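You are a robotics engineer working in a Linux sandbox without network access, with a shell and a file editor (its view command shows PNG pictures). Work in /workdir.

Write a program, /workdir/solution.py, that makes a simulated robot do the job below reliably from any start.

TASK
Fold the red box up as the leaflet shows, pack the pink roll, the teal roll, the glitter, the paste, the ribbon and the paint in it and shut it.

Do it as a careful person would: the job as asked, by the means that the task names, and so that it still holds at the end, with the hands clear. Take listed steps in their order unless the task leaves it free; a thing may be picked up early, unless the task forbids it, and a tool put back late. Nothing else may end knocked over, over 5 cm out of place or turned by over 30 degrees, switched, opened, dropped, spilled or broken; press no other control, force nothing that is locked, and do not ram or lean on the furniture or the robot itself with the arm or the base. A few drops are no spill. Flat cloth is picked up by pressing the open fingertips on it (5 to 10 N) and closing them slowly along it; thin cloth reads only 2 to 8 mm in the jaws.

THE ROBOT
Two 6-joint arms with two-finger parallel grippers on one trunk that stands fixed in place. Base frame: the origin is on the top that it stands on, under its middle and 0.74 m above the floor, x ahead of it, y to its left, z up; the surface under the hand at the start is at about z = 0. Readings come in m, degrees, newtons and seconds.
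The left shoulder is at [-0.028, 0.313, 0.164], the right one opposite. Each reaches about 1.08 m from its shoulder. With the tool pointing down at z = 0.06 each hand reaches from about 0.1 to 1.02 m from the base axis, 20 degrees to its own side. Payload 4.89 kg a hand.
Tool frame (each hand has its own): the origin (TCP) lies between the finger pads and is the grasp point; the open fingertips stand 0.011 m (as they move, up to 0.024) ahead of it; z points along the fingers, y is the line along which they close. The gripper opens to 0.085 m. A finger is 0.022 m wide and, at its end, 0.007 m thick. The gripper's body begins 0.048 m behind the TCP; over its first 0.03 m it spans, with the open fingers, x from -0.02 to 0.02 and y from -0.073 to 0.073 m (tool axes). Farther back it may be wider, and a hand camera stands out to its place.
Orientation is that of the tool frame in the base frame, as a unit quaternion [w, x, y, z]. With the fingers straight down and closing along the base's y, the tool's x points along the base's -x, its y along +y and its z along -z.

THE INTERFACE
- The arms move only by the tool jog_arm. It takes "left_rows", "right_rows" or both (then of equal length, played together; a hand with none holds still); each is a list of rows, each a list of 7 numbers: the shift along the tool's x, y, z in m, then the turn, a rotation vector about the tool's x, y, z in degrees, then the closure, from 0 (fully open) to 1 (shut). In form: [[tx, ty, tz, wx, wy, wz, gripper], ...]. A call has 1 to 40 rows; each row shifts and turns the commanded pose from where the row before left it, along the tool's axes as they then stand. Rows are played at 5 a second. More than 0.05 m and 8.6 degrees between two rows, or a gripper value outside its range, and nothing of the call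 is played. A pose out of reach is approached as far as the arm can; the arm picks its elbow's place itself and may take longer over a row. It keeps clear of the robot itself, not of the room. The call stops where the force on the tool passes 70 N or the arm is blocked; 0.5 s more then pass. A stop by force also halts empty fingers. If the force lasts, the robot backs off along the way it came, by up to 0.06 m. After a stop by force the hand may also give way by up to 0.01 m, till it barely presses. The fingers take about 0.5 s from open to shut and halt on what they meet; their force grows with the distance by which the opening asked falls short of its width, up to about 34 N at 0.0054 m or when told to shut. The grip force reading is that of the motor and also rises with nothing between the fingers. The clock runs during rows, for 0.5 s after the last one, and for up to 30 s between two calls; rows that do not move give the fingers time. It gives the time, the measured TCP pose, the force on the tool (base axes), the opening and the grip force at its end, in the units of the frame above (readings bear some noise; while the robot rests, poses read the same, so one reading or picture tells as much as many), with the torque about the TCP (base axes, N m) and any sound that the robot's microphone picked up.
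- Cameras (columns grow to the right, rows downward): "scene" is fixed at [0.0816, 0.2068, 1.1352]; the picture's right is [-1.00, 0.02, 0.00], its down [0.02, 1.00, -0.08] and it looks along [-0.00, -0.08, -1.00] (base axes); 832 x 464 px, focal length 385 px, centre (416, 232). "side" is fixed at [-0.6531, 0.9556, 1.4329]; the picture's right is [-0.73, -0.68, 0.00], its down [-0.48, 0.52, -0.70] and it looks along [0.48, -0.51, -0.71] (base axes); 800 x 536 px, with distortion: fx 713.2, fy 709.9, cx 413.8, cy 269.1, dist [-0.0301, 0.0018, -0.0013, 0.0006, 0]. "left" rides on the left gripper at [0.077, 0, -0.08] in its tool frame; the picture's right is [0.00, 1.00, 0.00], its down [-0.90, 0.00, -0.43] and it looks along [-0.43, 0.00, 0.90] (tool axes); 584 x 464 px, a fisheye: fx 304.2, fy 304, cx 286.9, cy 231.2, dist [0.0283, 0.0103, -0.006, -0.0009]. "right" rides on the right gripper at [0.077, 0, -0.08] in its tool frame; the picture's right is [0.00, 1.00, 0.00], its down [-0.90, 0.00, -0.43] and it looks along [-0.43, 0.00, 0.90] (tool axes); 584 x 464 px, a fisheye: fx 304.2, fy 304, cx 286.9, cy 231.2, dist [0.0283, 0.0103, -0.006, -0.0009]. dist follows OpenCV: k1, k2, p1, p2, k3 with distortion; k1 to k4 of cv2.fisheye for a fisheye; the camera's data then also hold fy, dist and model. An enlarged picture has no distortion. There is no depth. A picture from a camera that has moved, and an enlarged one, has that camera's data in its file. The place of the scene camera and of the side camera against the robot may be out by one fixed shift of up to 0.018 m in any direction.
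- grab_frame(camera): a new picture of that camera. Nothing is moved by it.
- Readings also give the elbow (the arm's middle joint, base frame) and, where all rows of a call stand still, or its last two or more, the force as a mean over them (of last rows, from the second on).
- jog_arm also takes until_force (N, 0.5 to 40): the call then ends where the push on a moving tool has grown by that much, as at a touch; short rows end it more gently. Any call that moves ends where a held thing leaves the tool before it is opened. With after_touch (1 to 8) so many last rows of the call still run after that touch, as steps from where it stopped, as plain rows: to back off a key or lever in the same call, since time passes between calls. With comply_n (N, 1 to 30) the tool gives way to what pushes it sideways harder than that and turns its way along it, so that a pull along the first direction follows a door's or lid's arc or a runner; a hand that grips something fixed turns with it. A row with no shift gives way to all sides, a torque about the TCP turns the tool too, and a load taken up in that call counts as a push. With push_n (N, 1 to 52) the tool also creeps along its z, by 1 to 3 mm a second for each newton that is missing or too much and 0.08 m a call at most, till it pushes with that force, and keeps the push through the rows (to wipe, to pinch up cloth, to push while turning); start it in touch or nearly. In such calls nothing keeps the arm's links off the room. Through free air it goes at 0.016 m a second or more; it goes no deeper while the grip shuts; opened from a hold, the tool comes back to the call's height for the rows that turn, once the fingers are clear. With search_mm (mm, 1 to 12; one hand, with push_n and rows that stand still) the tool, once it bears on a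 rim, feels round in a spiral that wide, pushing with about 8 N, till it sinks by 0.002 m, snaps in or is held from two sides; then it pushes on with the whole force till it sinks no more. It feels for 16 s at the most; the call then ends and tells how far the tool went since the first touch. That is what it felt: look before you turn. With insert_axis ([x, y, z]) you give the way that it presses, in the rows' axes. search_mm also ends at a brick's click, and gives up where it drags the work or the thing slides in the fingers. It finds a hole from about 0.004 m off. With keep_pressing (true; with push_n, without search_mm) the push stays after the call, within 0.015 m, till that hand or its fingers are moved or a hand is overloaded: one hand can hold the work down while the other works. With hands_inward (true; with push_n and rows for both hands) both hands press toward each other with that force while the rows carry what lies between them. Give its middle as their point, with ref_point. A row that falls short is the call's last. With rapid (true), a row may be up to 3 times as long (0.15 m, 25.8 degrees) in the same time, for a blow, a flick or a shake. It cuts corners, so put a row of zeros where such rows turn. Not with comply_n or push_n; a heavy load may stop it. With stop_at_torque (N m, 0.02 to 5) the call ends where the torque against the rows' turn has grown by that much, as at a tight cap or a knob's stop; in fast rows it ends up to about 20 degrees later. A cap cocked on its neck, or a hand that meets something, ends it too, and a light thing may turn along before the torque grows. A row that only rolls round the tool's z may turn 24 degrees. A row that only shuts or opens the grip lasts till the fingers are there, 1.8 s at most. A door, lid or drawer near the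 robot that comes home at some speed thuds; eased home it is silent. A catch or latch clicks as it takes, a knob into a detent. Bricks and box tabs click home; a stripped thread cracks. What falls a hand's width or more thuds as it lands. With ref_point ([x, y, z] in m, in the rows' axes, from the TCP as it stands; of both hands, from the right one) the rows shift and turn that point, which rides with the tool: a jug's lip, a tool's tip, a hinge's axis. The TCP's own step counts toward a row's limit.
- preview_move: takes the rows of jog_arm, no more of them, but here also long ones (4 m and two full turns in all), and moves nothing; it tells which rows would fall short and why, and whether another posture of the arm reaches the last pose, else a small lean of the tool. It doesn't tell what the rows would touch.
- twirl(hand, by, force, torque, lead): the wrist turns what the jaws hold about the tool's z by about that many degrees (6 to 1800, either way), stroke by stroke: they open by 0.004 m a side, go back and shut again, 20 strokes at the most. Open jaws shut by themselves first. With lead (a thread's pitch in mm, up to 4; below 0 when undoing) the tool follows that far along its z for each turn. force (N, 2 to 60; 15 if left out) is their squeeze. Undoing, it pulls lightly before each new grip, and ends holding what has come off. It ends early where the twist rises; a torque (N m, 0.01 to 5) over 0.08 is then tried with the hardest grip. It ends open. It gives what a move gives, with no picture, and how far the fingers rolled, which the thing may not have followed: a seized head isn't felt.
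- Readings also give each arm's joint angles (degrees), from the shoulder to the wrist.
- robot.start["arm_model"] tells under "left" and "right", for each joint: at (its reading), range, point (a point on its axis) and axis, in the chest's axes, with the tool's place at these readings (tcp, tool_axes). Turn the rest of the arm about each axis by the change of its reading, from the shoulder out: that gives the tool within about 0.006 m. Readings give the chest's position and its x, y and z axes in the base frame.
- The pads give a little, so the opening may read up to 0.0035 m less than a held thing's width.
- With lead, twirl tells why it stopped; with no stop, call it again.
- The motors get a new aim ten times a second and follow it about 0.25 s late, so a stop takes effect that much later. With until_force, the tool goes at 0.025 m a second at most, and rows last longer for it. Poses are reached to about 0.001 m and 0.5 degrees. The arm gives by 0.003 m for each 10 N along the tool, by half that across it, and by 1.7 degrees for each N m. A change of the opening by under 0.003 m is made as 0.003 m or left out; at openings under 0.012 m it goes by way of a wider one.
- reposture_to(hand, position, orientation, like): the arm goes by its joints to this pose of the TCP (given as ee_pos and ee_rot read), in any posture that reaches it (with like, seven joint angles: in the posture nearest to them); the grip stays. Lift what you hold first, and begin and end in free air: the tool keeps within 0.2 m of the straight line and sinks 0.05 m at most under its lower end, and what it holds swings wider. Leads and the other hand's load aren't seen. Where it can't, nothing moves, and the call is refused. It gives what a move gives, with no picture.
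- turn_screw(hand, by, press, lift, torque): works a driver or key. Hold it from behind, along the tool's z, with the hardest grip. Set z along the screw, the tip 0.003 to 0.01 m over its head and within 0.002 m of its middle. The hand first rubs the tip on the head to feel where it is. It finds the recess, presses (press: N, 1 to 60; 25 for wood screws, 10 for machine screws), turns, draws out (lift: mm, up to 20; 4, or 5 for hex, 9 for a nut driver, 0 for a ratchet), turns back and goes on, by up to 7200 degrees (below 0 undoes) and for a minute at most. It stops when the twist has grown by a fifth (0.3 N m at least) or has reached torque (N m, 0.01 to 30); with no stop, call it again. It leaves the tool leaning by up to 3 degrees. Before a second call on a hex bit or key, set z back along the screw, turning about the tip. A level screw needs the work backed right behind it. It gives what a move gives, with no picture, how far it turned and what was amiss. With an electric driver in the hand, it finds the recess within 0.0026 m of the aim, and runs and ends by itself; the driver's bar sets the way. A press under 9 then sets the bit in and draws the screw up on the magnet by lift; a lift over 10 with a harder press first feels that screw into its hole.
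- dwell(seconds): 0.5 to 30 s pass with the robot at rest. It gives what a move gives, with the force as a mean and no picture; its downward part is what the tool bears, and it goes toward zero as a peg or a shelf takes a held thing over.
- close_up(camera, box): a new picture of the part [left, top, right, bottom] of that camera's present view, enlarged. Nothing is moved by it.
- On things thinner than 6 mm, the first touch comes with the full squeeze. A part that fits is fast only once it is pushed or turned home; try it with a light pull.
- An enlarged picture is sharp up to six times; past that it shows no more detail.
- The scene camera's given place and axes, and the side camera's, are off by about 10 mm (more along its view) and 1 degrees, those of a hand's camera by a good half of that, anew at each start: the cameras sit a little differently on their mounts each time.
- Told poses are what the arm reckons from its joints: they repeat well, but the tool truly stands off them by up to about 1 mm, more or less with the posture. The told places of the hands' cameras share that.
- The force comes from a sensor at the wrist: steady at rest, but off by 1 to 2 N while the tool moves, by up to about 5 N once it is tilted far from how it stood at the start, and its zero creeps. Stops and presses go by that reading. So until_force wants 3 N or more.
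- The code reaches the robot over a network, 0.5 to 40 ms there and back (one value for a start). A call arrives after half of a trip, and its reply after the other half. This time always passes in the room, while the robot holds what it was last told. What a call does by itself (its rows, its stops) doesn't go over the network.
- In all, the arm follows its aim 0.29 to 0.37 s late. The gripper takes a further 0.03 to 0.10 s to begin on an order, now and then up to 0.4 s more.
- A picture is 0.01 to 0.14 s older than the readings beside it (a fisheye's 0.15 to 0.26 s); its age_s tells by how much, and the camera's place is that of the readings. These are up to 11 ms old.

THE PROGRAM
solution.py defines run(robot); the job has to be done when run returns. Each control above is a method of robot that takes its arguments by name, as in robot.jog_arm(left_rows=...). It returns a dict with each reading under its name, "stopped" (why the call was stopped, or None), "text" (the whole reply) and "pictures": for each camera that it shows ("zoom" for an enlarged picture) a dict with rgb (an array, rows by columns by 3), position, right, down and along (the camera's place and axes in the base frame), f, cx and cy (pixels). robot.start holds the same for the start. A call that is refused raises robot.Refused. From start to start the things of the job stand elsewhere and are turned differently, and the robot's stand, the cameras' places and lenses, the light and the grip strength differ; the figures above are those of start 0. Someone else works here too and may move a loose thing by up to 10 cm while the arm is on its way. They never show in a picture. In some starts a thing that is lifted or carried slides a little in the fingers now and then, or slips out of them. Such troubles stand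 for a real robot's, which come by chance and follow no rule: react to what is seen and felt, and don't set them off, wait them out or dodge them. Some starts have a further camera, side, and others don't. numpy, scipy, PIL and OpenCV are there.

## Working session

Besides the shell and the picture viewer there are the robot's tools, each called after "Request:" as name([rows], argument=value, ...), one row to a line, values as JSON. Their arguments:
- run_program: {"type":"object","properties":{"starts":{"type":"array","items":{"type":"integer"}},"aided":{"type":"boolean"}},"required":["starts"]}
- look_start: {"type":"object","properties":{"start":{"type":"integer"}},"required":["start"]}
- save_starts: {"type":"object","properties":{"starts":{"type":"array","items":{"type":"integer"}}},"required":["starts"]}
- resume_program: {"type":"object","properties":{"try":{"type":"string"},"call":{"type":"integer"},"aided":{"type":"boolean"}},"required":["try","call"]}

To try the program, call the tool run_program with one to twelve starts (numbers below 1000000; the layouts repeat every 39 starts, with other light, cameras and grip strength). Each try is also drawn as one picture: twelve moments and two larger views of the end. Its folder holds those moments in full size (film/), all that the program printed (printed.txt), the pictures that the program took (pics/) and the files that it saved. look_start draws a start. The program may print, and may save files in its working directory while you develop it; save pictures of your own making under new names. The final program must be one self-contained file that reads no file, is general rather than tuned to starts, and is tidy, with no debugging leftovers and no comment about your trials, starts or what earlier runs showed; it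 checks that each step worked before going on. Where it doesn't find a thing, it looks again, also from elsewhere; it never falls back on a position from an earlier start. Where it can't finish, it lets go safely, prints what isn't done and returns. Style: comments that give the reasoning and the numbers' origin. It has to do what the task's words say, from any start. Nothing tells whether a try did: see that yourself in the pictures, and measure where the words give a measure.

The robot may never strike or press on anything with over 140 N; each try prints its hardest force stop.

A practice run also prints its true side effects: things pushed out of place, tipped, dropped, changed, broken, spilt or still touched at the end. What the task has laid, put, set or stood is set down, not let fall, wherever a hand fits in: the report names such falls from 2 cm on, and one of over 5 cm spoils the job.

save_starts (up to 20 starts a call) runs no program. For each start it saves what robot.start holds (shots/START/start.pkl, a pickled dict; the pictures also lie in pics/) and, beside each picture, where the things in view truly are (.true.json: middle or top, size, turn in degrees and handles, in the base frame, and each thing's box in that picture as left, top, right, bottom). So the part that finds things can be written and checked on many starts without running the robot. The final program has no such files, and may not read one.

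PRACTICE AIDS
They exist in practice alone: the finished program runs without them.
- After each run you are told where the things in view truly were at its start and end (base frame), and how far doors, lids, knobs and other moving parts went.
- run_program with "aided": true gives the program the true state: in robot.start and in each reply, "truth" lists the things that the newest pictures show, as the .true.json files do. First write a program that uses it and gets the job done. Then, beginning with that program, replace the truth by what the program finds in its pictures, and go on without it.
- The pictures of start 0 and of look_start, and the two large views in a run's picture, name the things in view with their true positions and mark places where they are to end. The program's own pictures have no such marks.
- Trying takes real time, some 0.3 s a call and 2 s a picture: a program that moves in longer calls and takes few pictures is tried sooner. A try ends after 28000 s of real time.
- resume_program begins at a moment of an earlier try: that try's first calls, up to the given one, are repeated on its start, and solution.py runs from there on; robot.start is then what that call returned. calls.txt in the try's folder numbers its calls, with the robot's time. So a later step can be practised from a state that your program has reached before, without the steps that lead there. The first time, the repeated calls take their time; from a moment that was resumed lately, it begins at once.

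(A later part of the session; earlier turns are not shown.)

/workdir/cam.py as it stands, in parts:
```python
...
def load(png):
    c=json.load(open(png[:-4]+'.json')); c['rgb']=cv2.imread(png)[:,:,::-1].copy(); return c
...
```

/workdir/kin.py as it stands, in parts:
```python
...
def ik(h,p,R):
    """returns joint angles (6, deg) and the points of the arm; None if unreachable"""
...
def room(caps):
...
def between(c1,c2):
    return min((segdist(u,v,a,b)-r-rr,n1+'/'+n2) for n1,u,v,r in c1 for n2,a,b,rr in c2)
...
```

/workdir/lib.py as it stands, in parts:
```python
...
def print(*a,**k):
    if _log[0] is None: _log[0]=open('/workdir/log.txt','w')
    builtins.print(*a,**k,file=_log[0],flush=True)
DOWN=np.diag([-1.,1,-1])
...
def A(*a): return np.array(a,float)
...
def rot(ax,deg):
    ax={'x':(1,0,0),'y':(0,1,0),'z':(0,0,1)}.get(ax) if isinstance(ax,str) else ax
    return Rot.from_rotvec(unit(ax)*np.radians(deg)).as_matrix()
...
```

View /tmp/blank.png

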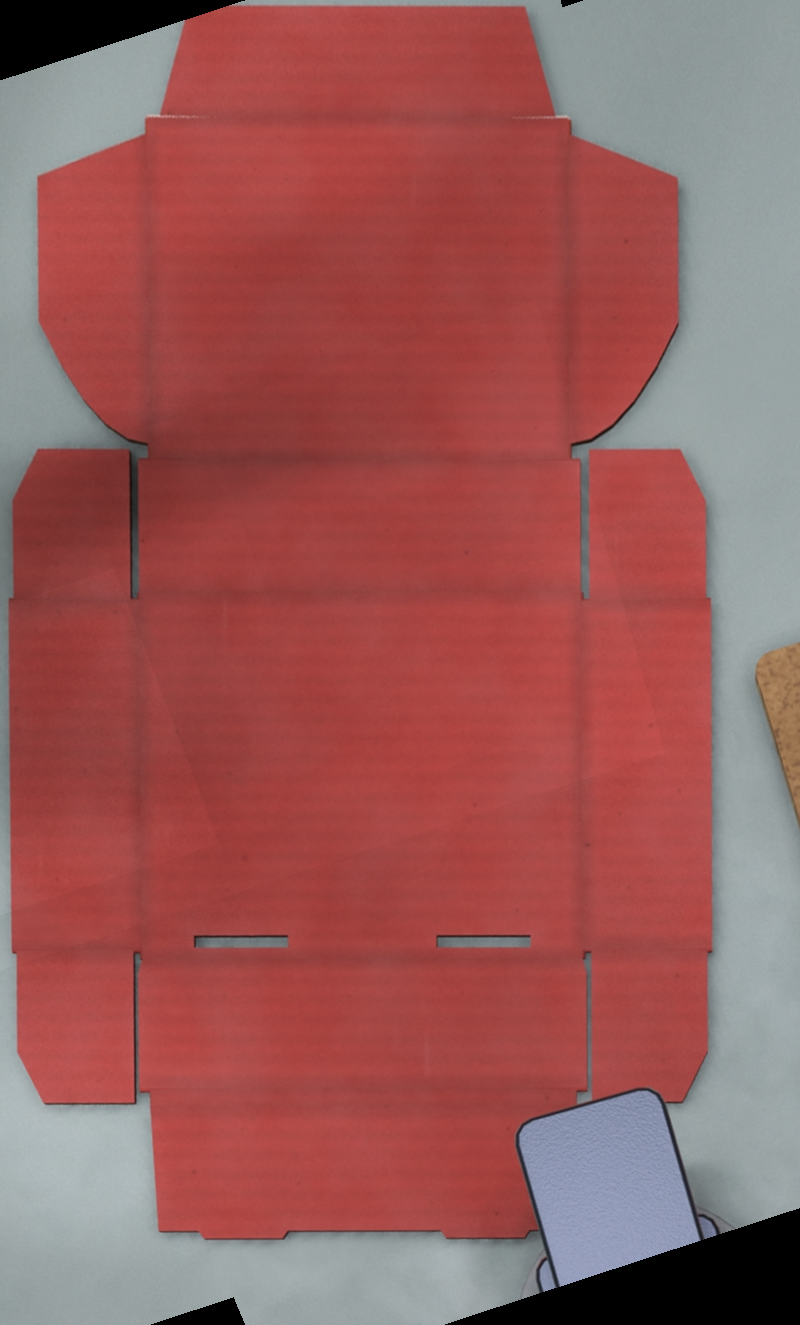

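```bash
cd /workdir && ls && wc -l *.py
```

```text
__pycache__
cam.py
geo.py
kin.py
lib.py
log.txt
mont.py
pics
runs
shots
solution.py
start0
summ.py
   29 cam.py
   14 geo.py
   78 kin.py
   97 lib.py
   11 mont.py
   14 solution.py
   14 summ.py
  257 total
```

```bash
cd /workdir && cat lib.py && cat kin.py && cat solution.py && cat cam.py
```

```text
import numpy as np, os, sys, time
from scipy.spatial.transform import Rotation as Rot
import kin
np.set_printoptions(precision=4,suppress=True,linewidth=160)
import builtins
_log=[None]
def print(*a,**k):
    if _log[0] is None: _log[0]=open('/workdir/log.txt','w')
    builtins.print(*a,**k,file=_log[0],flush=True)
DOWN=np.diag([-1.,1,-1])
def fm(v): return '('+' '.join('%.1f'%x for x in v)+')'
def A(*a): return np.array(a,float)
def unit(v): v=np.asarray(v,float); return v/np.linalg.norm(v)
def rot(ax,deg):
    ax={'x':(1,0,0),'y':(0,1,0),'z':(0,0,1)}.get(ax) if isinstance(ax,str) else ax
    return Rot.from_rotvec(unit(ax)*np.radians(deg)).as_matrix()
def pose(r,h):
    q=r[h+'_ee_rot']; return np.array(r[h+'_ee_pos']),Rot.from_quat([q[1],q[2],q[3],q[0]]).as_matrix()
SHORT={'red box right side':'Rs','red box left side':'Ls','red box right back ear':'Rb','red box left back ear':'Lb','red box right front ear':'Rf','red box left front ear':'Lf','red box front wall':'F','red box wall top':'T','red box inner wall':'I','red box back wall':'B','red box lid':'Lid','red box lid flap':'Fl','red box right lid wing':'Rw','red box left lid wing':'Lw'}
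class Rig:
    def __init__(s,robot):
        s.robot=robot; s.r=robot.start; s.cmd={}; s.g={}; s.truth={}; s.c=np.zeros(3); s.B=np.eye(3)
        for h in('left','right'):
            s.cmd[h]=pose(s.r,h); s.g[h]=float(np.clip(1-s.r[h+'_grip_width']/0.085,0,1))
            if s.g[h]>0.97: s.g[h]=1.
        s.note(s.r)
    def note(s,r):
        s.seen=set()
        for t in r.get('truth') or []: s.truth[t['name']]=t; s.seen.add(t['name'])
    def sync(s,h): s.cmd[h]=pose(s.r,h)
    def play(s,paths,**kw):
        """paths: hand -> list of (p,R,g) one per row"""
        n=max(len(v) for v in paths.values())
        paths={h:list(v)+[v[-1]]*(n-len(v)) for h,v in paths.items()}
        worst=(1,'')
        for i in sorted(set(range(0,n,4))|{n-1}):
            ks={h:kin.ik(h,*(paths[h][i][:2] if h in paths else s.cmd[h])) for h in s.cmd}
            if any(k is None for k in ks.values()): print('  IK!'); continue
            for h in paths:
                d=kin.room(ks[h][1]); worst=min(worst,(d[0],h+' '+d[1]))
            worst=min(worst,kin.between(ks['left'][1],ks['right'][1]))
        if worst[0]<0.01: print('  near %.0f %s'%(worst[0]*1000,worst[1]))
        for a in range(0,n,40):
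            args={}
            for h,v in paths.items():
                p0,R0=s.cmd[h]; rows=[]
                for p,R,g in v[a:a+40]:
                    rows.append([*map(float,R0.T@(p-p0)),*map(float,np.degrees(Rot.from_matrix(R0.T@R).as_rotvec())),float(g)])
                    p0,R0=p,R
                args[h+'_rows']=rows; s.cmd[h]=(p0,R0); s.g[h]=g
            s.r=s.robot.jog_arm(**args,**kw)
            ex=[l for l in s.r['text'].split('head pan')[-1].split('\n')[1:] if 'stops so far' not in l and not l.startswith('stopped in')]
            if ex: print('  NOTE',' / '.join(ex)[:260])
            if s.r['stopped'] or 'push_n' in kw:
                for h in (s.cmd if 'limit' in (s.r['stopped'] or '') else paths): s.sync(h)
                if s.r['stopped']:
                    print('  STOP',s.r['stopped'][:90]); return False
        return True
    def line(s,h,keys,step=0.04,dstep=8):
        p0,R0=s.cmd[h]; g0=s.g[h]; out=[]
        for k in keys:
            p1=p0 if k[0] is None else np.asarray(k[0],float); R1=R0 if len(k)<2 or k[1] is None else k[1]; g1=g0 if len(k)<3 or k[2] is None else k[2]
            st=k[3] if len(k)>3 else step
            rv=Rot.from_matrix(R0.T@R1).as_rotvec()
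            n=int(max(1,np.ceil(np.linalg.norm(p1-p0)/st-1e-6),np.ceil(np.degrees(np.linalg.norm(rv))/dstep)))
            for i in range(1,n+1): out.append((p0+(p1-p0)*i/n,R0@Rot.from_rotvec(rv*i/n).as_matrix(),g1))
            p0,R0,g0=p1,R1,g1
        return out
    def go(s,h,*keys,step=0.04,**kw): return s.play({h:s.line(h,keys,step)},**kw)
    def go2(s,kl,kr,step=0.04,**kw): return s.play({'left':s.line('left',kl,step),'right':s.line('right',kr,step)},**kw)
    def F(s,h): return np.array(s.r[h+'_wrist_force'])
    def P(s,h): return np.array(s.r[h+'_ee_pos'])
    def say(s,tag,hs=('left','right')):
        print(tag,'t=%.1f'%s.r['time'],' | '.join('%s p%s F%s w%.0f'%(h[0],fm(s.B.T@(s.P(h)-s.c)*1000),fm(s.B.T@s.F(h)),s.r[h+'_grip_width']*1000) for h in hs))
    def look(s,cam='scene',at=None,size=0.25,tag=''):
        if at is None or cam in('left','right'): x=s.robot.grab_frame(camera=cam)
        else:
            c=s.cams[cam]; d=np.asarray(at)-c['position']; z=d@c['along']; u=c['cx']+c['f']*(d@c['right'])/z; v=c['cy']+c['f']*(d@c['down'])/z; w=c['f']*size/z/2
            H,W=c['rgb'].shape[:2]; hh=w*H/W
            x=s.robot.close_up(camera=cam,box=[int(max(0,u-w)),int(max(0,v-hh)),int(min(W,u+w)),int(min(H,v+hh))])
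        s.note(x); s.tell(tag); return x
    def tell(s,tag=''):
        b=s.truth.get('red box')
        print('  T',tag,('box %s %s tilt %s'%(b['centre'],b['yaw']+90,b['tilt']) if 'red box' in s.seen else ''),' '.join('%s=%.0f'%(SHORT.get(n,n),t['now']) for n,t in s.truth.items() if n in s.seen and 'now' in t))
    def frame(s):
        b=s.truth['red box']; c=A(*b['centre'][:2],0); s.c,s.B=c,rot('z',b['yaw']+90); return s.c,s.B
def load_cams(start):
    import pickle
    return pickle.load(open(f'/workdir/shots/{start}/start.pkl','rb'))['pictures']
def tipz(w):
    """how far the fingertips stand ahead of the TCP at opening w"""
    return 0.0239-0.05715+np.sqrt(0.05715**2-(w/2-0.005)**2)
def width(g): return 0.085*(1-g)
def rig(robot,start=1):
    if 'left_ee_pos' not in robot.start:
        r=robot.dwell(seconds=0.5); robot.start.update({k:v for k,v in r.items() if k not in('truth','pictures')})
    g=Rig(robot); g.cams=load_cams(start); return g
import numpy as np
from scipy.spatial.transform import Rotation as Rot
# UR5e pair, mirrored. Work in "right arm" space; left arm mirrored in y.
M=np.diag([1.,-1,1])
L1,L2,OFF,D5,D6=0.425,0.392,0.134,0.1,0.242
BASE=np.array([0.06,-0.42,0.164])
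def ik(h,p,R):
    """returns joint angles (6, deg) and the points of the arm; None if unreachable"""
    p=np.asarray(p,float)
    if h=='left': p=M@p; R=M@R@M
    z=R[:,2]; w=p-D6*z-BASE; d=np.hypot(w[0],w[1])
    if d<OFF+1e-4: return None
    q1=np.arctan2(w[1],w[0])-np.arcsin(OFF/d)
    f=np.array([np.cos(q1),np.sin(q1),0]); n=np.array([-f[1],f[0],0]); up=np.array([0,0,1.])
    a=np.cross(z,n); s5=np.linalg.norm(a); a/=s5      # from wrist 2 joint toward tool axis
    w1=w-D5*a-OFF*n; r,hh=w1@f,w1[2]; D=np.hypot(r,hh)
    c=(D*D-L1*L1-L2*L2)/(2*L1*L2)
    if abs(c)>1: return None
    q3=np.arccos(c); q2=np.arctan2(r,hh)-np.arctan2(L2*np.sin(q3),L1+L2*np.cos(q3))
    el=L1*(np.sin(q2)*f+np.cos(q2)*up)
    pitch=np.arctan2(a@f,a@up)
    q4=np.pi/2-(pitch-q2-q3-np.pi/2+np.pi/2)*1.0
    q4=np.degrees(q2+q3-pitch)+90
    q5=np.degrees(np.arctan2(s5,(z@n)))
    x=R[:,0]; q6=np.degrees(np.arctan2(np.cross(-a,x)@z,-a@x))
    q=np.array([np.degrees(q1),np.degrees(q2),np.degrees(q3),q4,q5,q6])
    B=BASE
    caps=[('base',B-[0,0,0.164],B+[0,0,0.02],0.065),('sh',B+0.04*n,B+0.16*n,0.06),('up',B+0.138*n,B+el+0.138*n,0.055),
          ('el',B+el+0.01*n,B+el+0.16*n,0.062),('fore',B+el+0.007*n,B+w1+0.007*n,0.042),
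          ('w1',B+w1-0.015*n,B+w1+0.127*n,0.043),('w2',B+w1+OFF*n-0.015*a,B+w,0.043),('w3',B+w-0.015*z,B+w+0.1*z,0.043),
          ('body',p-0.14*z,p-0.085*z,0.04),('kn',p-0.065*z-0.045*R[:,1],p-0.065*z+0.045*R[:,1],0.02),
          ('cam',p-0.088*z+0.04*x,p-0.088*z+0.08*x,0.02)]
    if h=='left': caps=[(nm,M@u,M@v,r) for nm,u,v,r in caps]
    return q,caps
def segdist(p1,q1,p2,q2):
    d1,d2,r=q1-p1,q2-p2,p1-p2; a,e,f=d1@d1+1e-12,d2@d2+1e-12,d2@r; c=d1@r; b=d1@d2; den=a*e-b*b
    s=np.clip((b*f-c*e)/den,0,1) if den>1e-12 else 0.
    t=(b*s+f)/e
    if t<0: t=0; s=np.clip(-c/a,0,1)
    elif t>1: t=1; s=np.clip((b-c)/a,0,1)
    return np.linalg.norm(p1+d1*s-p2-d2*t)
A=lambda *a: np.array(a,float)
POST=[(A(0,0,0),A(0,0,0.05),0.055),(A(-0.03,0,0.1),A(0.05,0,0.1),0.04),(A(0,0,0.1),A(-0.1,0,0.8),0.035)]
def boxdist(P,lo,hi): return np.linalg.norm(np.maximum(0,np.maximum(lo-P,P-hi)),axis=-1).min()
def leafdist(P):
    # wedge: face from (0.33,z0) to (0.46,0.27), back to 0.54; y>0.20
    dy=np.maximum(0,0.20-P[:,1]); n1=A(-0.27,0.10)/np.hypot(0.27,0.10)
    d=np.maximum.reduce([(P[:,0]-0.32)*n1[0]+P[:,2]*n1[1],P[:,2]-0.275,P[:,0]-0.55,0*dy])
    return np.hypot(d,dy).min()
def room(caps):
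    out=[]
    for nm,u,v,r in caps[2:]:
        P=u+np.linspace(0,1,12)[:,None]*(v-u)
        out+=[(P[:,1].min()+0.55-r,nm+'/wallR'),(0.76-P[:,0].max()-r,nm+'/wallF'),(boxdist(P,A(0.52,-0.6,0.47),A(0.8,0.7,0.8))-r,nm+'/shelf'),(leafdist(P)-r,nm+'/leaf')]
        if nm not in('up','kn','body','cam'): out.append((P[:,2].min()-r,nm+'/table'))
        out+=[(segdist(u,v,a,b)-r-rr,nm+'/post') for a,b,rr in POST]
    d=dict((c[0],c) for c in caps)
    for a in('w1','w2','w3','body','cam','kn'):
        for b in('base','sh','up')+(('fore',) if a in('body','cam','kn') else ()):
            out.append((segdist(*d[a][1:3],*d[b][1:3])-d[a][3]-d[b][3],a+'/own '+b))
    return min(out)
def between(c1,c2):
    return min((segdist(u,v,a,b)-r-rr,n1+'/'+n2) for n1,u,v,r in c1 for n2,a,b,rr in c2)
if __name__=='__main__':
    import pickle
    from lib import pose,rot,DOWN
    np.set_printoptions(precision=3,suppress=True)
    d=pickle.load(open('shots/0/start.pkl','rb'))
    for h in('left','right'):
        q,c=ik(h,*pose(d,h)); print(q,d[h+'_joint angles'],room(c))
    print(ik('left',[0.1605,0.0391,0.0499],rot('y',45)@DOWN)[0],'[37.9, 14.8, 0.0, 123.3, 99.8, 64.4, 29.0]')
    q,c=ik('right',[0.268,-0.1954,0.2585],rot('z',-12)@DOWN); print(q,room(c))
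    q,c=ik('left',[0.196,0.2206,0.0389],rot('z',-15)@DOWN); print(q,room(c))
    for h in('left','right'):
        print(h)
        for x in np.arange(0.6,0.0,-0.05):
            print('%.2f'%x,' '.join('%4d'%(room(k[1])[0]*1000) if (k:=ik(h,[x,y,0.04],DOWN)) else '   .' for y in np.arange(0.3,-0.45,-0.05)))
        print('    ',' '.join('%4d'%round(y*100) for y in np.arange(0.3,-0.45,-0.05)))
import sys; sys.path.insert(0,'/workdir')
from lib import *
import json
def run(robot):
    g=rig(robot); g.look('left'); c,B=g.frame()
    W=lambda u,v,z: c+B@A(u,v,z)
    R=B@rot('y',25)@DOWN
    for u in(-0.08,0.05,0.2):
        g.go('left',(W(u,-0.02,0.30)-R@A(0.077,0,-0.08),R))
        x=robot.close_up(camera='left',box=[100,70,480,300]); g.note(x)
    g.go('left',(A(0.35,0.1,0.35),DOWN))
    for u,v in((-0.1,0.06),(-0.1,-0.06),(0.07,0.06),(0.07,-0.06),(0.22,0.06),(0.22,-0.06)): g.look('scene',W(u,v,0),0.3)
    for n,t in g.truth.items():
        if 'pivot' in t: print(n,fm(1000*B.T@(t['centre']-c)),fm(1000*B.T@(t['pivot']-c)))
import numpy as np,cv2,json,pickle
def project(c,P):
    d=np.asarray(P,float)-np.asarray(c['position']); x=d@np.asarray(c['right']); y=d@np.asarray(c['down']); z=d@np.asarray(c['along'])
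    m=c.get('model'); f=c['f']; fy=c.get('fy',f)
    if m=='fisheye':
        r=np.hypot(x,y)+1e-12; t=np.arctan2(r,z); k=c['dist']; td=t*(1+k[0]*t**2+k[1]*t**4+k[2]*t**6+k[3]*t**8)
        a,b=x/r*td,y/r*td
    else:
        z=np.maximum(z,1e-3); a,b=x/z,y/z
        if m=='radial':
            k1,k2,p1,p2,k3=c['dist']; r2=a*a+b*b; s=1+k1*r2+k2*r2**2+k3*r2**3
            a,b=a*s+2*p1*a*b+p2*(r2+2*a*a),b*s+p1*(r2+2*b*b)+2*p2*a*b
    return np.stack([c['cx']+f*a,c['cy']+fy*b],-1)
def load(png):
    c=json.load(open(png[:-4]+'.json')); c['rgb']=cv2.imread(png)[:,:,::-1].copy(); return c
def rectify(c,x0,x1,y0,y1,z,res,frame=None):
    xs=np.arange(x1,x0,-res); ys=np.arange(y1,y0,-res)
    X,Y=np.meshgrid(xs,ys,indexing='ij'); P=np.stack([X,Y,X*0+z],-1)
    if frame is not None: P=P@frame[1].T+frame[0]
    uv=project(c,P).astype(np.float32)
    return cv2.remap(c['rgb'],uv[...,0],uv[...,1],cv2.INTER_LINEAR)
def grid(im,x1,y1,res,st=0.1):
    im=im[:,:,::-1].copy(); H,W=im.shape[:2]
    for x in np.arange(-1,1.01,st):
        r=int(round((x1-x)/res))
        if 0<=r<H: cv2.line(im,(0,r),(W,r),(0,255,255),1); cv2.putText(im,'%.2f'%x,(2,r-2),0,0.4,(255,0,0),1)
        q=int(round((y1-x)/res))
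        if 0<=q<W: cv2.line(im,(q,0),(q,H),(0,255,255),1); cv2.putText(im,'%.2f'%x,(q+2,10),0,0.4,(255,0,0),1)
    return im
```

View /workdir/start0/pics/000_side.png

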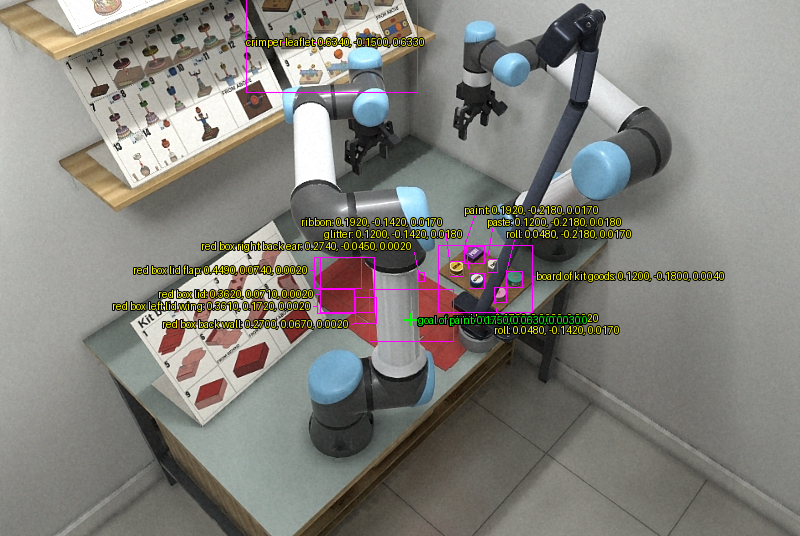

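View /tmp/blank.png

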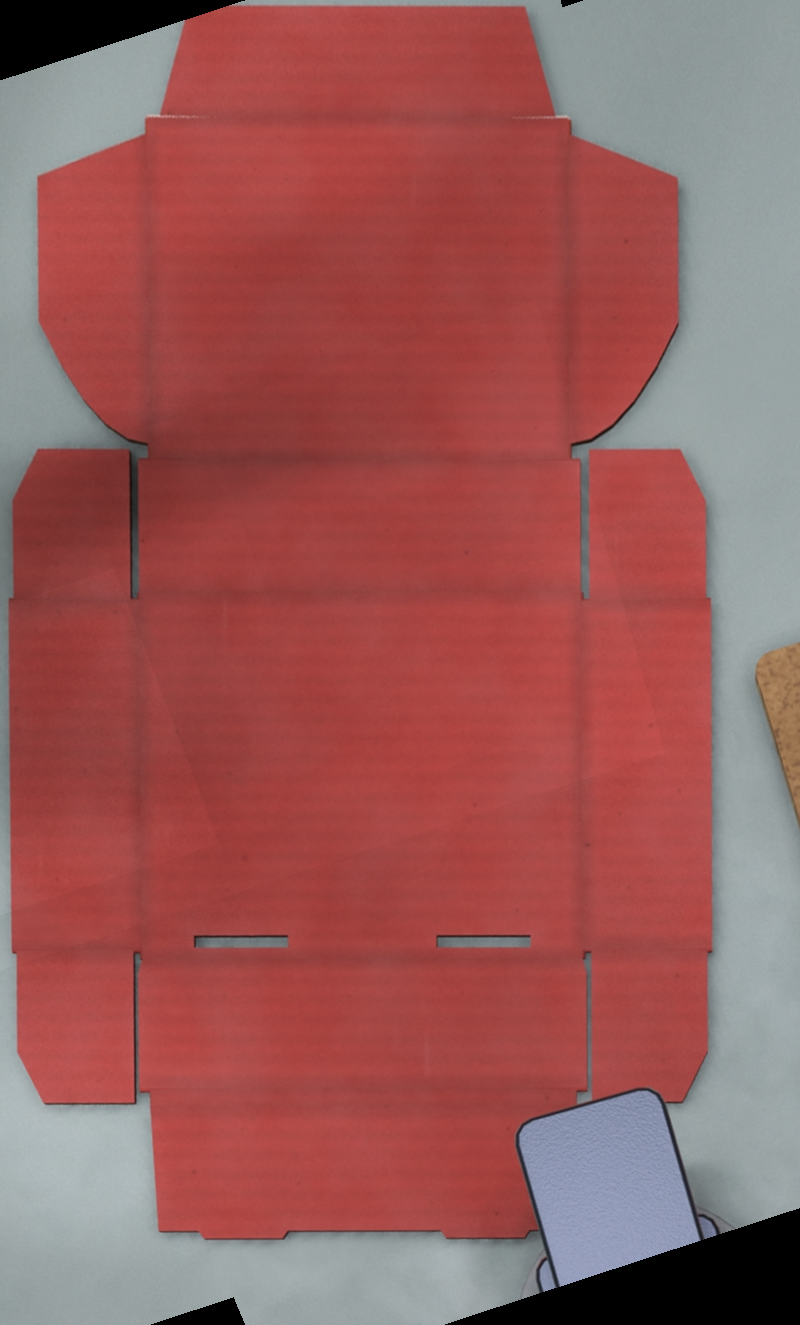

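```bash
cd /workdir && ls runs pics | head -80; ls runs/014_start1 runs/014_start1/pics; cat shots/1/*scene*.true.json | head -c 5000; nproc; free -g; python -c "import mujoco" 
```

```text
pics:

runs:
003_start1
004_start1
005_start1
006_start1
007_start1
008_start1
009_start1
010_start1
011_start1
012_start1
013_start1
014_start1
runs/014_start1:
calls.txt
film
film.png
pics
printed.txt
solution.py

runs/014_start1/pics:
031_left.json
031_left.png
033_zoom.json
033_zoom.png
035_zoom.json
035_zoom.png
038_zoom.json
038_zoom.png
040_zoom.json
040_zoom.png
041_zoom.json
041_zoom.png
042_zoom.json
042_zoom.png
043_zoom.json
043_zoom.png
044_zoom.json
044_zoom.png
045_zoom.json
045_zoom.png
2
               total        used        free      shared  buff/cache   available
Mem:               3           0           3           0           0           3
Swap:              0           0           0cat: 'shots/1/*scene*.true.json': No such file or directory
```

```bash
cd /workdir && python -c "import mujoco; print(mujoco.__version__)"; pip list 2>/dev/null | head -60; ls shots/1 shots/1/*; cat shots/1/pics/*scene*.true.json | head -c 6000
```

```text
3.10.0
shots/1/start.pkl

shots/1:
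pics
start.pkl

shots/1/pics:
000_left.json
000_left.png
000_left.true.json
000_right.json
000_right.png
000_right.true.json
000_scene.json
000_scene.png
000_scene.true.json
000_side.json
000_side.png
000_side.true.json
{"time_s": 0.0, "things": [{"name": "red box", "centre": [0.154, 0.068, 0.002], "size": [0.173, 0.143, 0.003], "yaw": -105.0, "tilt": 0, "foot_top_z": [0.0, 0.003], "box": [350, 236, 432, 303]}, {"name": "roll", "centre": [0.065, -0.15, 0.017], "size": [0.042, 0.042, 0.018], "yaw": -89.0, "tilt": 0, "foot_top_z": [0.008, 0.026], "box": [470, 298, 489, 317]}, {"name": "red box inside", "top": [0.156, 0.067, 0.003], "size": [0.146, 0.106], "yaw": -105.0}, {"name": "roll", "centre": [0.066, -0.226, 0.017], "size": [0.042, 0.042, 0.018], "yaw": -89.0, "tilt": 0, "foot_top_z": [0.008, 0.026], "box": [502, 298, 522, 317]}, {"name": "glitter", "centre": [0.137, -0.149, 0.018], "size": [0.039, 0.039, 0.019], "yaw": -89.0, "tilt": 0, "foot_top_z": [0.008, 0.027], "box": [470, 269, 487, 286]}, {"name": "paste", "centre": [0.138, -0.225, 0.018], "size": [0.039, 0.039, 0.019], "yaw": -89.0, "tilt": 0, "foot_top_z": [0.008, 0.027], "box": [500, 270, 518, 287]}, {"name": "ribbon", "centre": [0.209, -0.148, 0.017], "size": [0.04, 0.04, 0.018], "yaw": -89.0, "tilt": 0, "foot_top_z": [0.008, 0.026], "box": [468, 242, 485, 259]}, {"name": "paint", "centre": [0.21, -0.224, 0.017], "size": [0.046, 0.034, 0.018], "yaw": -89.0, "tilt": 0, "foot_top_z": [0.008, 0.026], "box": [496, 244, 517, 259]}, {"name": "red box lid flap", "centre": [0.422, -0.003, 0.002], "handles": [[0.435, -0.007, 0.002]], "moves": "turns", "axis": [-0.26, -0.97, 0.0], "pivot": [0.401, 0.002, 0.002], "now": 0.0, "shut_open": [90.0, 0.0], "box": [396, 170, 447, 194]}, {"name": "red box lid", "centre": [0.337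, 0.019, 0.002], "moves": "turns", "axis": [-0.26, -0.97, 0.0], "pivot": [0.273, 0.036, 0.002], "now": 0.0, "shut_open": [90.0, 0.0], "box": [378, 180, 449, 236]}, {"name": "red box right lid wing", "centre": [0.314, -0.08, 0.002], "handles": [[0.322, -0.098, 0.002]], "moves": "turns", "axis": [-0.97, 0.26, 0.0], "pivot": [0.316, -0.06, 0.002], "now": 0.0, "shut_open": [90.0, 0.0], "box": [437, 197, 461, 234]}, {"name": "red box left lid wing", "centre": [0.366, 0.116, 0.002], "handles": [[0.382, 0.128, 0.002]], "moves": "turns", "axis": [0.97, -0.26, 0.0], "pivot": [0.358, 0.098, 0.002], "now": 0.0, "shut_open": [90.0, 0.0], "box": [370, 182, 392, 218]}, {"name": "red box back wall", "centre": [0.248, 0.043, 0.002], "moves": "turns", "axis": [-0.26, -0.97, 0.0], "pivot": [0.224, 0.049, 0.002], "now": -0.0, "shut_open": [90.0, 0.0], "box": [370, 219, 437, 253]}, {"name": "red box right back ear", "centre": [0.219, -0.065, 0.002], "handles": [[0.241, -0.067, 0.002]], "moves": "turns", "axis": [-0.26, -0.97, 0.0], "pivot": [0.191, -0.059, 0.002], "now": 0.0, "shut_open": [90.0, 0.0], "box": [433, 235, 454, 260]}, {"name": "red box left back ear", "centre": [0.277, 0.151, 0.002], "handles": [[0.295, 0.136, 0.002]], "moves": "turns", "axis": [-0.26, -0.97, 0.0], "pivot": [0.249, 0.159, 0.002], "now": 0.0, "shut_open": [90.0, 0.0], "box": [352, 214, 376, 236]}, {"name": "board of kit goods", "centre": [0.137, -0.187, 0.004], "size": [0.15, 0.22, 0.008], "yaw": -89.0, "tilt": 0, "foot_top_z": [0.0, 0.008], "box": [461, 238, 527, 325]}]}
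```

```bash
cd /workdir && cat > obst.py <<'EOF'
import json,glob,numpy as np
from lib import rot
rows=[]
for s in range(39):
    T={}
    for f in glob.glob(f'shots/{s}/pics/*.true.json'):
        for t in json.load(open(f))['things']: T[t['name']]=t
    if s==0: print([n for n in T if 'red box' not in n])
    b=T.get('board of kit goods'); l=[t for n,t in T.items() if 'leaflet' in n and t['centre'][2]<0.3]
    def corners(t):
        R=rot('z',t['yaw'])[:2,:2]; return np.array([t['centre'][:2]+R@(np.array(t['size'][:2])/2*[i,j]) for i in(-1,1) for j in(-1,1)])
    c=corners(b); k=c[np.argmax(c[:,0]+c[:,1])]; k2=c[np.argmax(-c[:,0]+c[:,1])]
    o=[*k,*k2]
    if l:
        c=corners(l[0]); o+=[*c[np.argmin(c[:,0]+c[:,1])],*c[np.argmax(c[:,0]-c[:,1])]]
    else: o+=[np.nan]*4
    o.append(b['foot_top_z'][0]); rows.append(o)
r=np.array(rows); print(np.nanmin(r,0).round(3)); print(np.nanmax(r,0).round(3))
EOF
python obst.py
cat > wp.py <<'EOF'
import numpy as np, kin
from lib import rot,DOWN,A,unit
def O(yaw,d=(1,0),t=0):
    return rot((-d[1],d[0],0),t)@rot('z',yaw)@DOWN
ops={
 'SL':{'left':((0,110,12),O(0,(0,1),4)),'right':((0,-45,12),O(90,(0,-1),22))},
 'SL2':{'left':((0,38,50),O(0,(0,1),4)),'right':((0,-45,12),O(90,(0,-1),22))},
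 'SR':{'right':((0,-110,12),O(0,(0,-1),4)),'left':((0,45,12),O(-90,(0,1),22))},
 'SR2':{'right':((0,-38,50),O(0,(0,-1),4)),'left':((0,45,12),O(-90,(0,1),22))},
 'ELF':{'left':((-110,110,45),O(0)),'right':((0,-45,12),O(90,(0,-1),22))},
 'ELB':{'left':((110,110,45),O(0)),'right':((0,-45,12),O(90,(0,-1),22))},
 'ERF':{'right':((-110,-110,45),O(0)),'left':((0,45,12),O(-90,(0,1),22))},
 'ERB':{'right':((110,-110,45),O(0)),'left':((0,45,12),O(-90,(0,1),22))},
 'F':{'left':((-150,0,12),O(-90,(-1,0),4)),'right':((30,-10,12),O(180,(1,0),22))},
 'Bk':{'right':((270,0,12),O(90,(1,0),4)),'left':((0,0,12),O(0,(-1,0),10))},
}
import sys
for (x,y,yaw) in [(0.29,0.06,-10),(0.29,0.06,-20),(0.31,0.05,-20),(0.32,0.05,-30),(0.27,0.07,-15),(0.34,0.04,-40)]:
    print(x,y,yaw); B=rot('z',yaw); c=A(x,y,0)
    for n,o in ops.items():
        ks={h:kin.ik(h,c+B@A(*p)/1000,B@R) for h,(p,R) in o.items()}
        print('  %-4s'%n,' | '.join('%s %3.0f %-12s el%3.0f'%(h[0],1000*kin.room(k[1])[0],kin.room(k[1])[1],k[0][2]) for h,k in sorted(ks.items())),'| %3.0f %s'%(1000*kin.between(ks['left'][1],ks['right'][1])[0],kin.between(ks['left'][1],ks['right'][1])[1]))
EOF
python wp.py
```

```text
['roll', 'glitter', 'paste', 'ribbon', 'paint', 'crimper leaflet', 'board of kit goods']
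0.29 0.06 -10
  SL   l   8 kn/leaf      el147 | r 101 w3/table     el139 |  87 kn/body
  SL2  l  55 kn/leaf      el138 | r 101 w3/table     el139 |  19 kn/body
  SR   l   5 cam/leaf     el149 | r  87 cam/post     el137 |  87 body/kn
  SR2  l   5 cam/leaf     el149 | r 101 cam/post     el125 |  19 body/kn
  ELF  l  57 w2/own up    el154 | r 101 w3/table     el139 | 114 kn/kn
  ELB  l -14 kn/leaf      el129 | r 101 w3/table     el139 | 114 kn/kn
  ERF  l   5 cam/leaf     el149 | r -10 cam/post     el136 | 114 kn/kn
  ERB  l   5 cam/leaf     el149 | r 109 body/own fore el125 | 114 kn/kn
  F    l  42 body/post    el148 | r  95 kn/leaf      el111 | 112 kn/body
  Bk   l  80 w1/leaf      el139 | r  96 fore/shelf   el 93 | 162 w3/w2
0.29 0.06 -20
  SL   l -17 kn/leaf      el144 | r 101 w3/table     el140 |  87 kn/body
  SL2  l  50 kn/leaf      el137 | r 101 w3/table     el140 |  19 kn/body
  SR   l -19 cam/leaf     el145 | r  67 cam/post     el138 |  87 body/kn
  SR2  l -19 cam/leaf     el145 | r 101 cam/post     el125 |  19 body/kn
  ELF  l  59 w2/own up    el154 | r 101 w3/table     el140 | 114 kn/kn
  ELB  l -13 w1/leaf      el126 | r 101 w3/table     el140 | 114 kn/kn
  ERF  l -19 cam/leaf     el145 | r -14 cam/post     el133 | 114 kn/kn
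  ERB  l -19 cam/leaf     el145 | r 109 body/own fore el129 | 114 kn/kn
  F    l  67 body/post    el152 | r 101 w3/table     el114 | 112 kn/body
  Bk   l  81 w1/leaf      el140 | r 105 fore/shelf   el100 | 173 w3/w2
0.31 0.05 -20
  SL   l -20 kn/leaf      el141 | r 101 w3/table     el140 |  87 kn/body
  SL2  l  51 kn/leaf      el134 | r 101 w3/table     el140 |  19 kn/body
  SR   l -13 cam/leaf     el142 | r  89 cam/post     el138 |  87 body/kn
  SR2  l -13 cam/leaf     el142 | r 111 body/own fore el125 |  19 body/kn
  ELF  l  74 w2/own up    el152 | r 101 w3/table     el140 | 114 kn/kn
  ELB  l -31 w1/leaf      el122 | r 101 w3/table     el140 | 114 kn/kn
  ERF  l -13 cam/leaf     el142 | r  -4 cam/post     el134 | 114 kn/kn
  ERB  l -13 cam/leaf     el142 | r 109 body/own fore el128 | 114 kn/kn
  F    l  73 body/post    el150 | r 101 w3/table     el113 | 112 kn/body
  Bk   l  64 w1/leaf      el137 | r  97 fore/shelf   el 99 | 170 w3/w2
0.32 0.05 -30
  SL   l  -8 kn/leaf      el136 | r 101 w3/table     el139 |  87 kn/body
  SL2  l  43 w1/leaf      el132 | r 101 w3/table     el139 |  19 kn/body
  SR   l  -8 w3/leaf      el137 | r  83 cam/post     el137 |  87 body/kn
  SR2  l  -8 w3/leaf      el137 | r 110 body/own fore el124 |  19 body/kn
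  ELF  l  35 kn/leaf      el149 | r 101 w3/table     el139 | 114 kn/kn
  ELB  l -31 w1/leaf      el117 | r 101 w3/table     el139 | 114 kn/kn
  ERF  l  -8 w3/leaf      el137 | r  18 cam/post     el130 | 114 kn/kn
  ERB  l  -8 w3/leaf      el137 | r 107 el/wallR     el131 | 114 kn/kn
  F    l  68 w2/own up    el153 | r 101 w3/table     el116 | 112 kn/body
  Bk   l  57 w1/leaf      el137 | r 107 fore/shelf   el105 | 181 w3/w2
0.27 0.07 -15
  SL   l  14 kn/leaf      el149 | r 101 w3/table     el140 |  87 kn/body
  SL2  l  59 kn/leaf      el141 | r 101 w3/table     el140 |  19 kn/body
  SR   l  12 cam/leaf     el150 | r  55 cam/post     el138 |  87 body/kn
  SR2  l  12 cam/leaf     el150 | r  85 cam/post     el125 |  19 body/kn
  ELF  l  43 w2/own up    el157 | r 101 w3/table     el140 | 114 kn/kn
  ELB  l -11 kn/leaf      el131 | r 101 w3/table     el140 | 114 kn/kn
  ERF  l  12 cam/leaf     el150 | r -24 cam/post     el134 | 114 kn/kn
  ERB  l  12 cam/leaf     el150 | r 109 body/own fore el128 | 114 kn/kn
  F    l  50 body/post    el152 | r  91 kn/leaf      el113 | 112 kn/body
  Bk   l  91 kn/leaf      el142 | r 108 fore/shelf   el 98 | 170 w3/w2
0.34 0.04 -40
  SL   l -12 w1/leaf      el129 | r 101 w3/table     el138 |  87 kn/body
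  SL2  l  18 w1/leaf      el127 | r 101 w3/table     el138 |  19 kn/body
  SR   l -17 w1/leaf      el129 | r  94 cam/post     el137 |  87 body/kn
  SR2  l -17 w1/leaf      el129 | r 110 body/own fore el124 |  19 body/kn
  ELF  l -15 kn/leaf      el144 | r 101 w3/table     el138 | 114 kn/kn
  ELB  l -31 w1/leaf      el110 | r 101 w3/table     el138 | 114 kn/kn
  ERF  l -17 w1/leaf      el129 | r  47 kn/post      el127 | 114 kn/kn
  ERB  l -17 w1/leaf      el129 | r  99 el/wallR     el133 | 114 kn/kn
  F    l  60 cam/leaf     el152 | r 101 w3/table     el119 | 112 kn/body
  Bk   l  40 w1/leaf      el134 | r 111 w3/table     el111 | 185 body/knTraceback (most recent call last):
  File "/workdir/obst.py", line 12, in <module>
    c=corners(b); k=c[np.argmax(c[:,0]+c[:,1])]; k2=c[np.argmax(-c[:,0]+c[:,1])]
  File "/workdir/obst.py", line 11, in corners
    R=rot('z',t['yaw'])[:2,:2]; return np.array([t['centre'][:2]+R@(np.array(t['size'][:2])/2*[i,j]) for i in(-1,1) for j in(-1,1)])
              ~^^^^^^^
TypeError: 'NoneType' object is not subscriptable
```

```bash
cd /workdir && cat > obst.py <<'EOF'
import json,glob,numpy as np,collections
from lib import rot
rows=[]; C=collections.Counter(); L=[]
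def corners(t):
    R=rot('z',t['yaw'])[:2,:2]; return np.array([t['centre'][:2]+R@(np.array(t['size'][:2])/2*[i,j]) for i in(-1,1) for j in(-1,1)])
for s in range(39):
    T={}
    for f in glob.glob(f'shots/{s}/pics/*.true.json'):
        for t in json.load(open(f))['things']: T[t['name']]=t
    C.update([n for n in T if 'red box' not in n or 'leaf' in n])
    b=T.get('board of kit goods'); l=[t for n,t in T.items() if 'leaflet' in n and t['centre'][2]<0.3]
    if b:
        c=corners(b); k=c[np.argmax(c[:,0]+c[:,1])]; k2=c[np.argmax(-c[:,0]+c[:,1])]; rows.append([*k,*k2,b['foot_top_z'][0]])
    if l:
        c=corners(l[0]); L.append([*c[np.argmin(c[:,0]+c[:,1])],*c[np.argmax(c[:,0]-c[:,1])]])
print(C)
for r in (rows,L):
    r=np.array(r); print(len(r),np.nanmin(r,0).round(3),np.nanmax(r,0).round(3))
EOF
python obst.py; ls runs/012_start1/film; cat runs/012_start1/solution.py
```

```text
Counter({'roll': 39, 'glitter': 39, 'paste': 39, 'ribbon': 39, 'paint': 39, 'crimper leaflet': 28, 'board of kit goods': 13, 'doll leaflet': 2})
13 [ 0.229 -0.125  0.009 -0.122  0.   ] [ 0.265 -0.091  0.046 -0.09   0.   ]
00_31s.png
01_37s.png
02_37s.png
03_43s.png
04_43s.png
05_49s.png
06_49s.png
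07_54s.png
08_54s.png
09_60s.png
10_60s.png
11_64s.png
import sys; sys.path.insert(0,'/workdir')
from lib import *
def run(robot):
    g=rig(robot); g.look('left'); c,B=g.frame()
    W=lambda u,v,z: c+B@A(u,v,z)
    RR=B@rot('x',20)@rot('z',-90)@DOWN
    RL=B@rot('x',-4)@DOWN
    pad=lambda R,p,w=0.085: p-R@A(0,w/2,tipz(w))
    g.go2([(pad(RL,W(-0.03,0.155,0.08)),RL,0)],[(A(0.42,-0.3,0.2),B@DOWN,0),(W(-0.03,-0.08,0.1),RR),(W(-0.03,-0.06,0.02)-RR[:,2]*0.011,)])
    g.go('left',(pad(RL,W(-0.03,0.140,0.01)),))
    g.go('left',(g.cmd['left'][0]-A(0,0,0.02),),step=0.003,until_force=3); g.say('touch'); print(fm(1000*B.T@(g.P('left')+RL@A(0,0.0425,tipz(0.085))-c)))
    z0=(g.P('left')+RL@A(0,0.0425,tipz(0.085)))[2]-0.0007
    g.go('right',(g.cmd['right'][0]-A(0,0,0.02),),step=0.003,until_force=3)
    g.go('right',(g.cmd['right'][0]-A(0,0,0.009),),(None,),step=0.004); g.say('hold')
    for v in np.arange(0.139,0.129,-0.001):
        g.go('left',(pad(RL,W(-0.03,v,z0)),),(None,),(None,)); g.say('edge %.3f'%v)
        if g.F('left')@B[:,1]>8: break
    g.look('side',W(-0.03,0.12,0.02),0.2)
    L=0.05
    for a in [2,4,6,10,15,20,30,40,50]:
        q=W(-0.03,v-L+L*np.cos(np.radians(a)),z0+L*np.sin(np.radians(a)))
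        g.go('left',(pad(RL,q),),(None,),(None,),step=0.003); g.say('arc%d'%a,['left'])
        if a in(6,15,50): g.look('left')
    g.look('side',W(-0.03,0.12,0.02),0.2)Traceback (most recent call last):
  File "/workdir/obst.py", line 18, in <module>
    r=np.array(r); print(len(r),np.nanmin(r,0).round(3),np.nanmax(r,0).round(3))
                                ~~~~~~~~~^^^^^
    res = np.fmin.reduce(a, axis=axis, out=out, **kwargs)
ValueError: zero-size array to reduction operation fmin which has no identity
```

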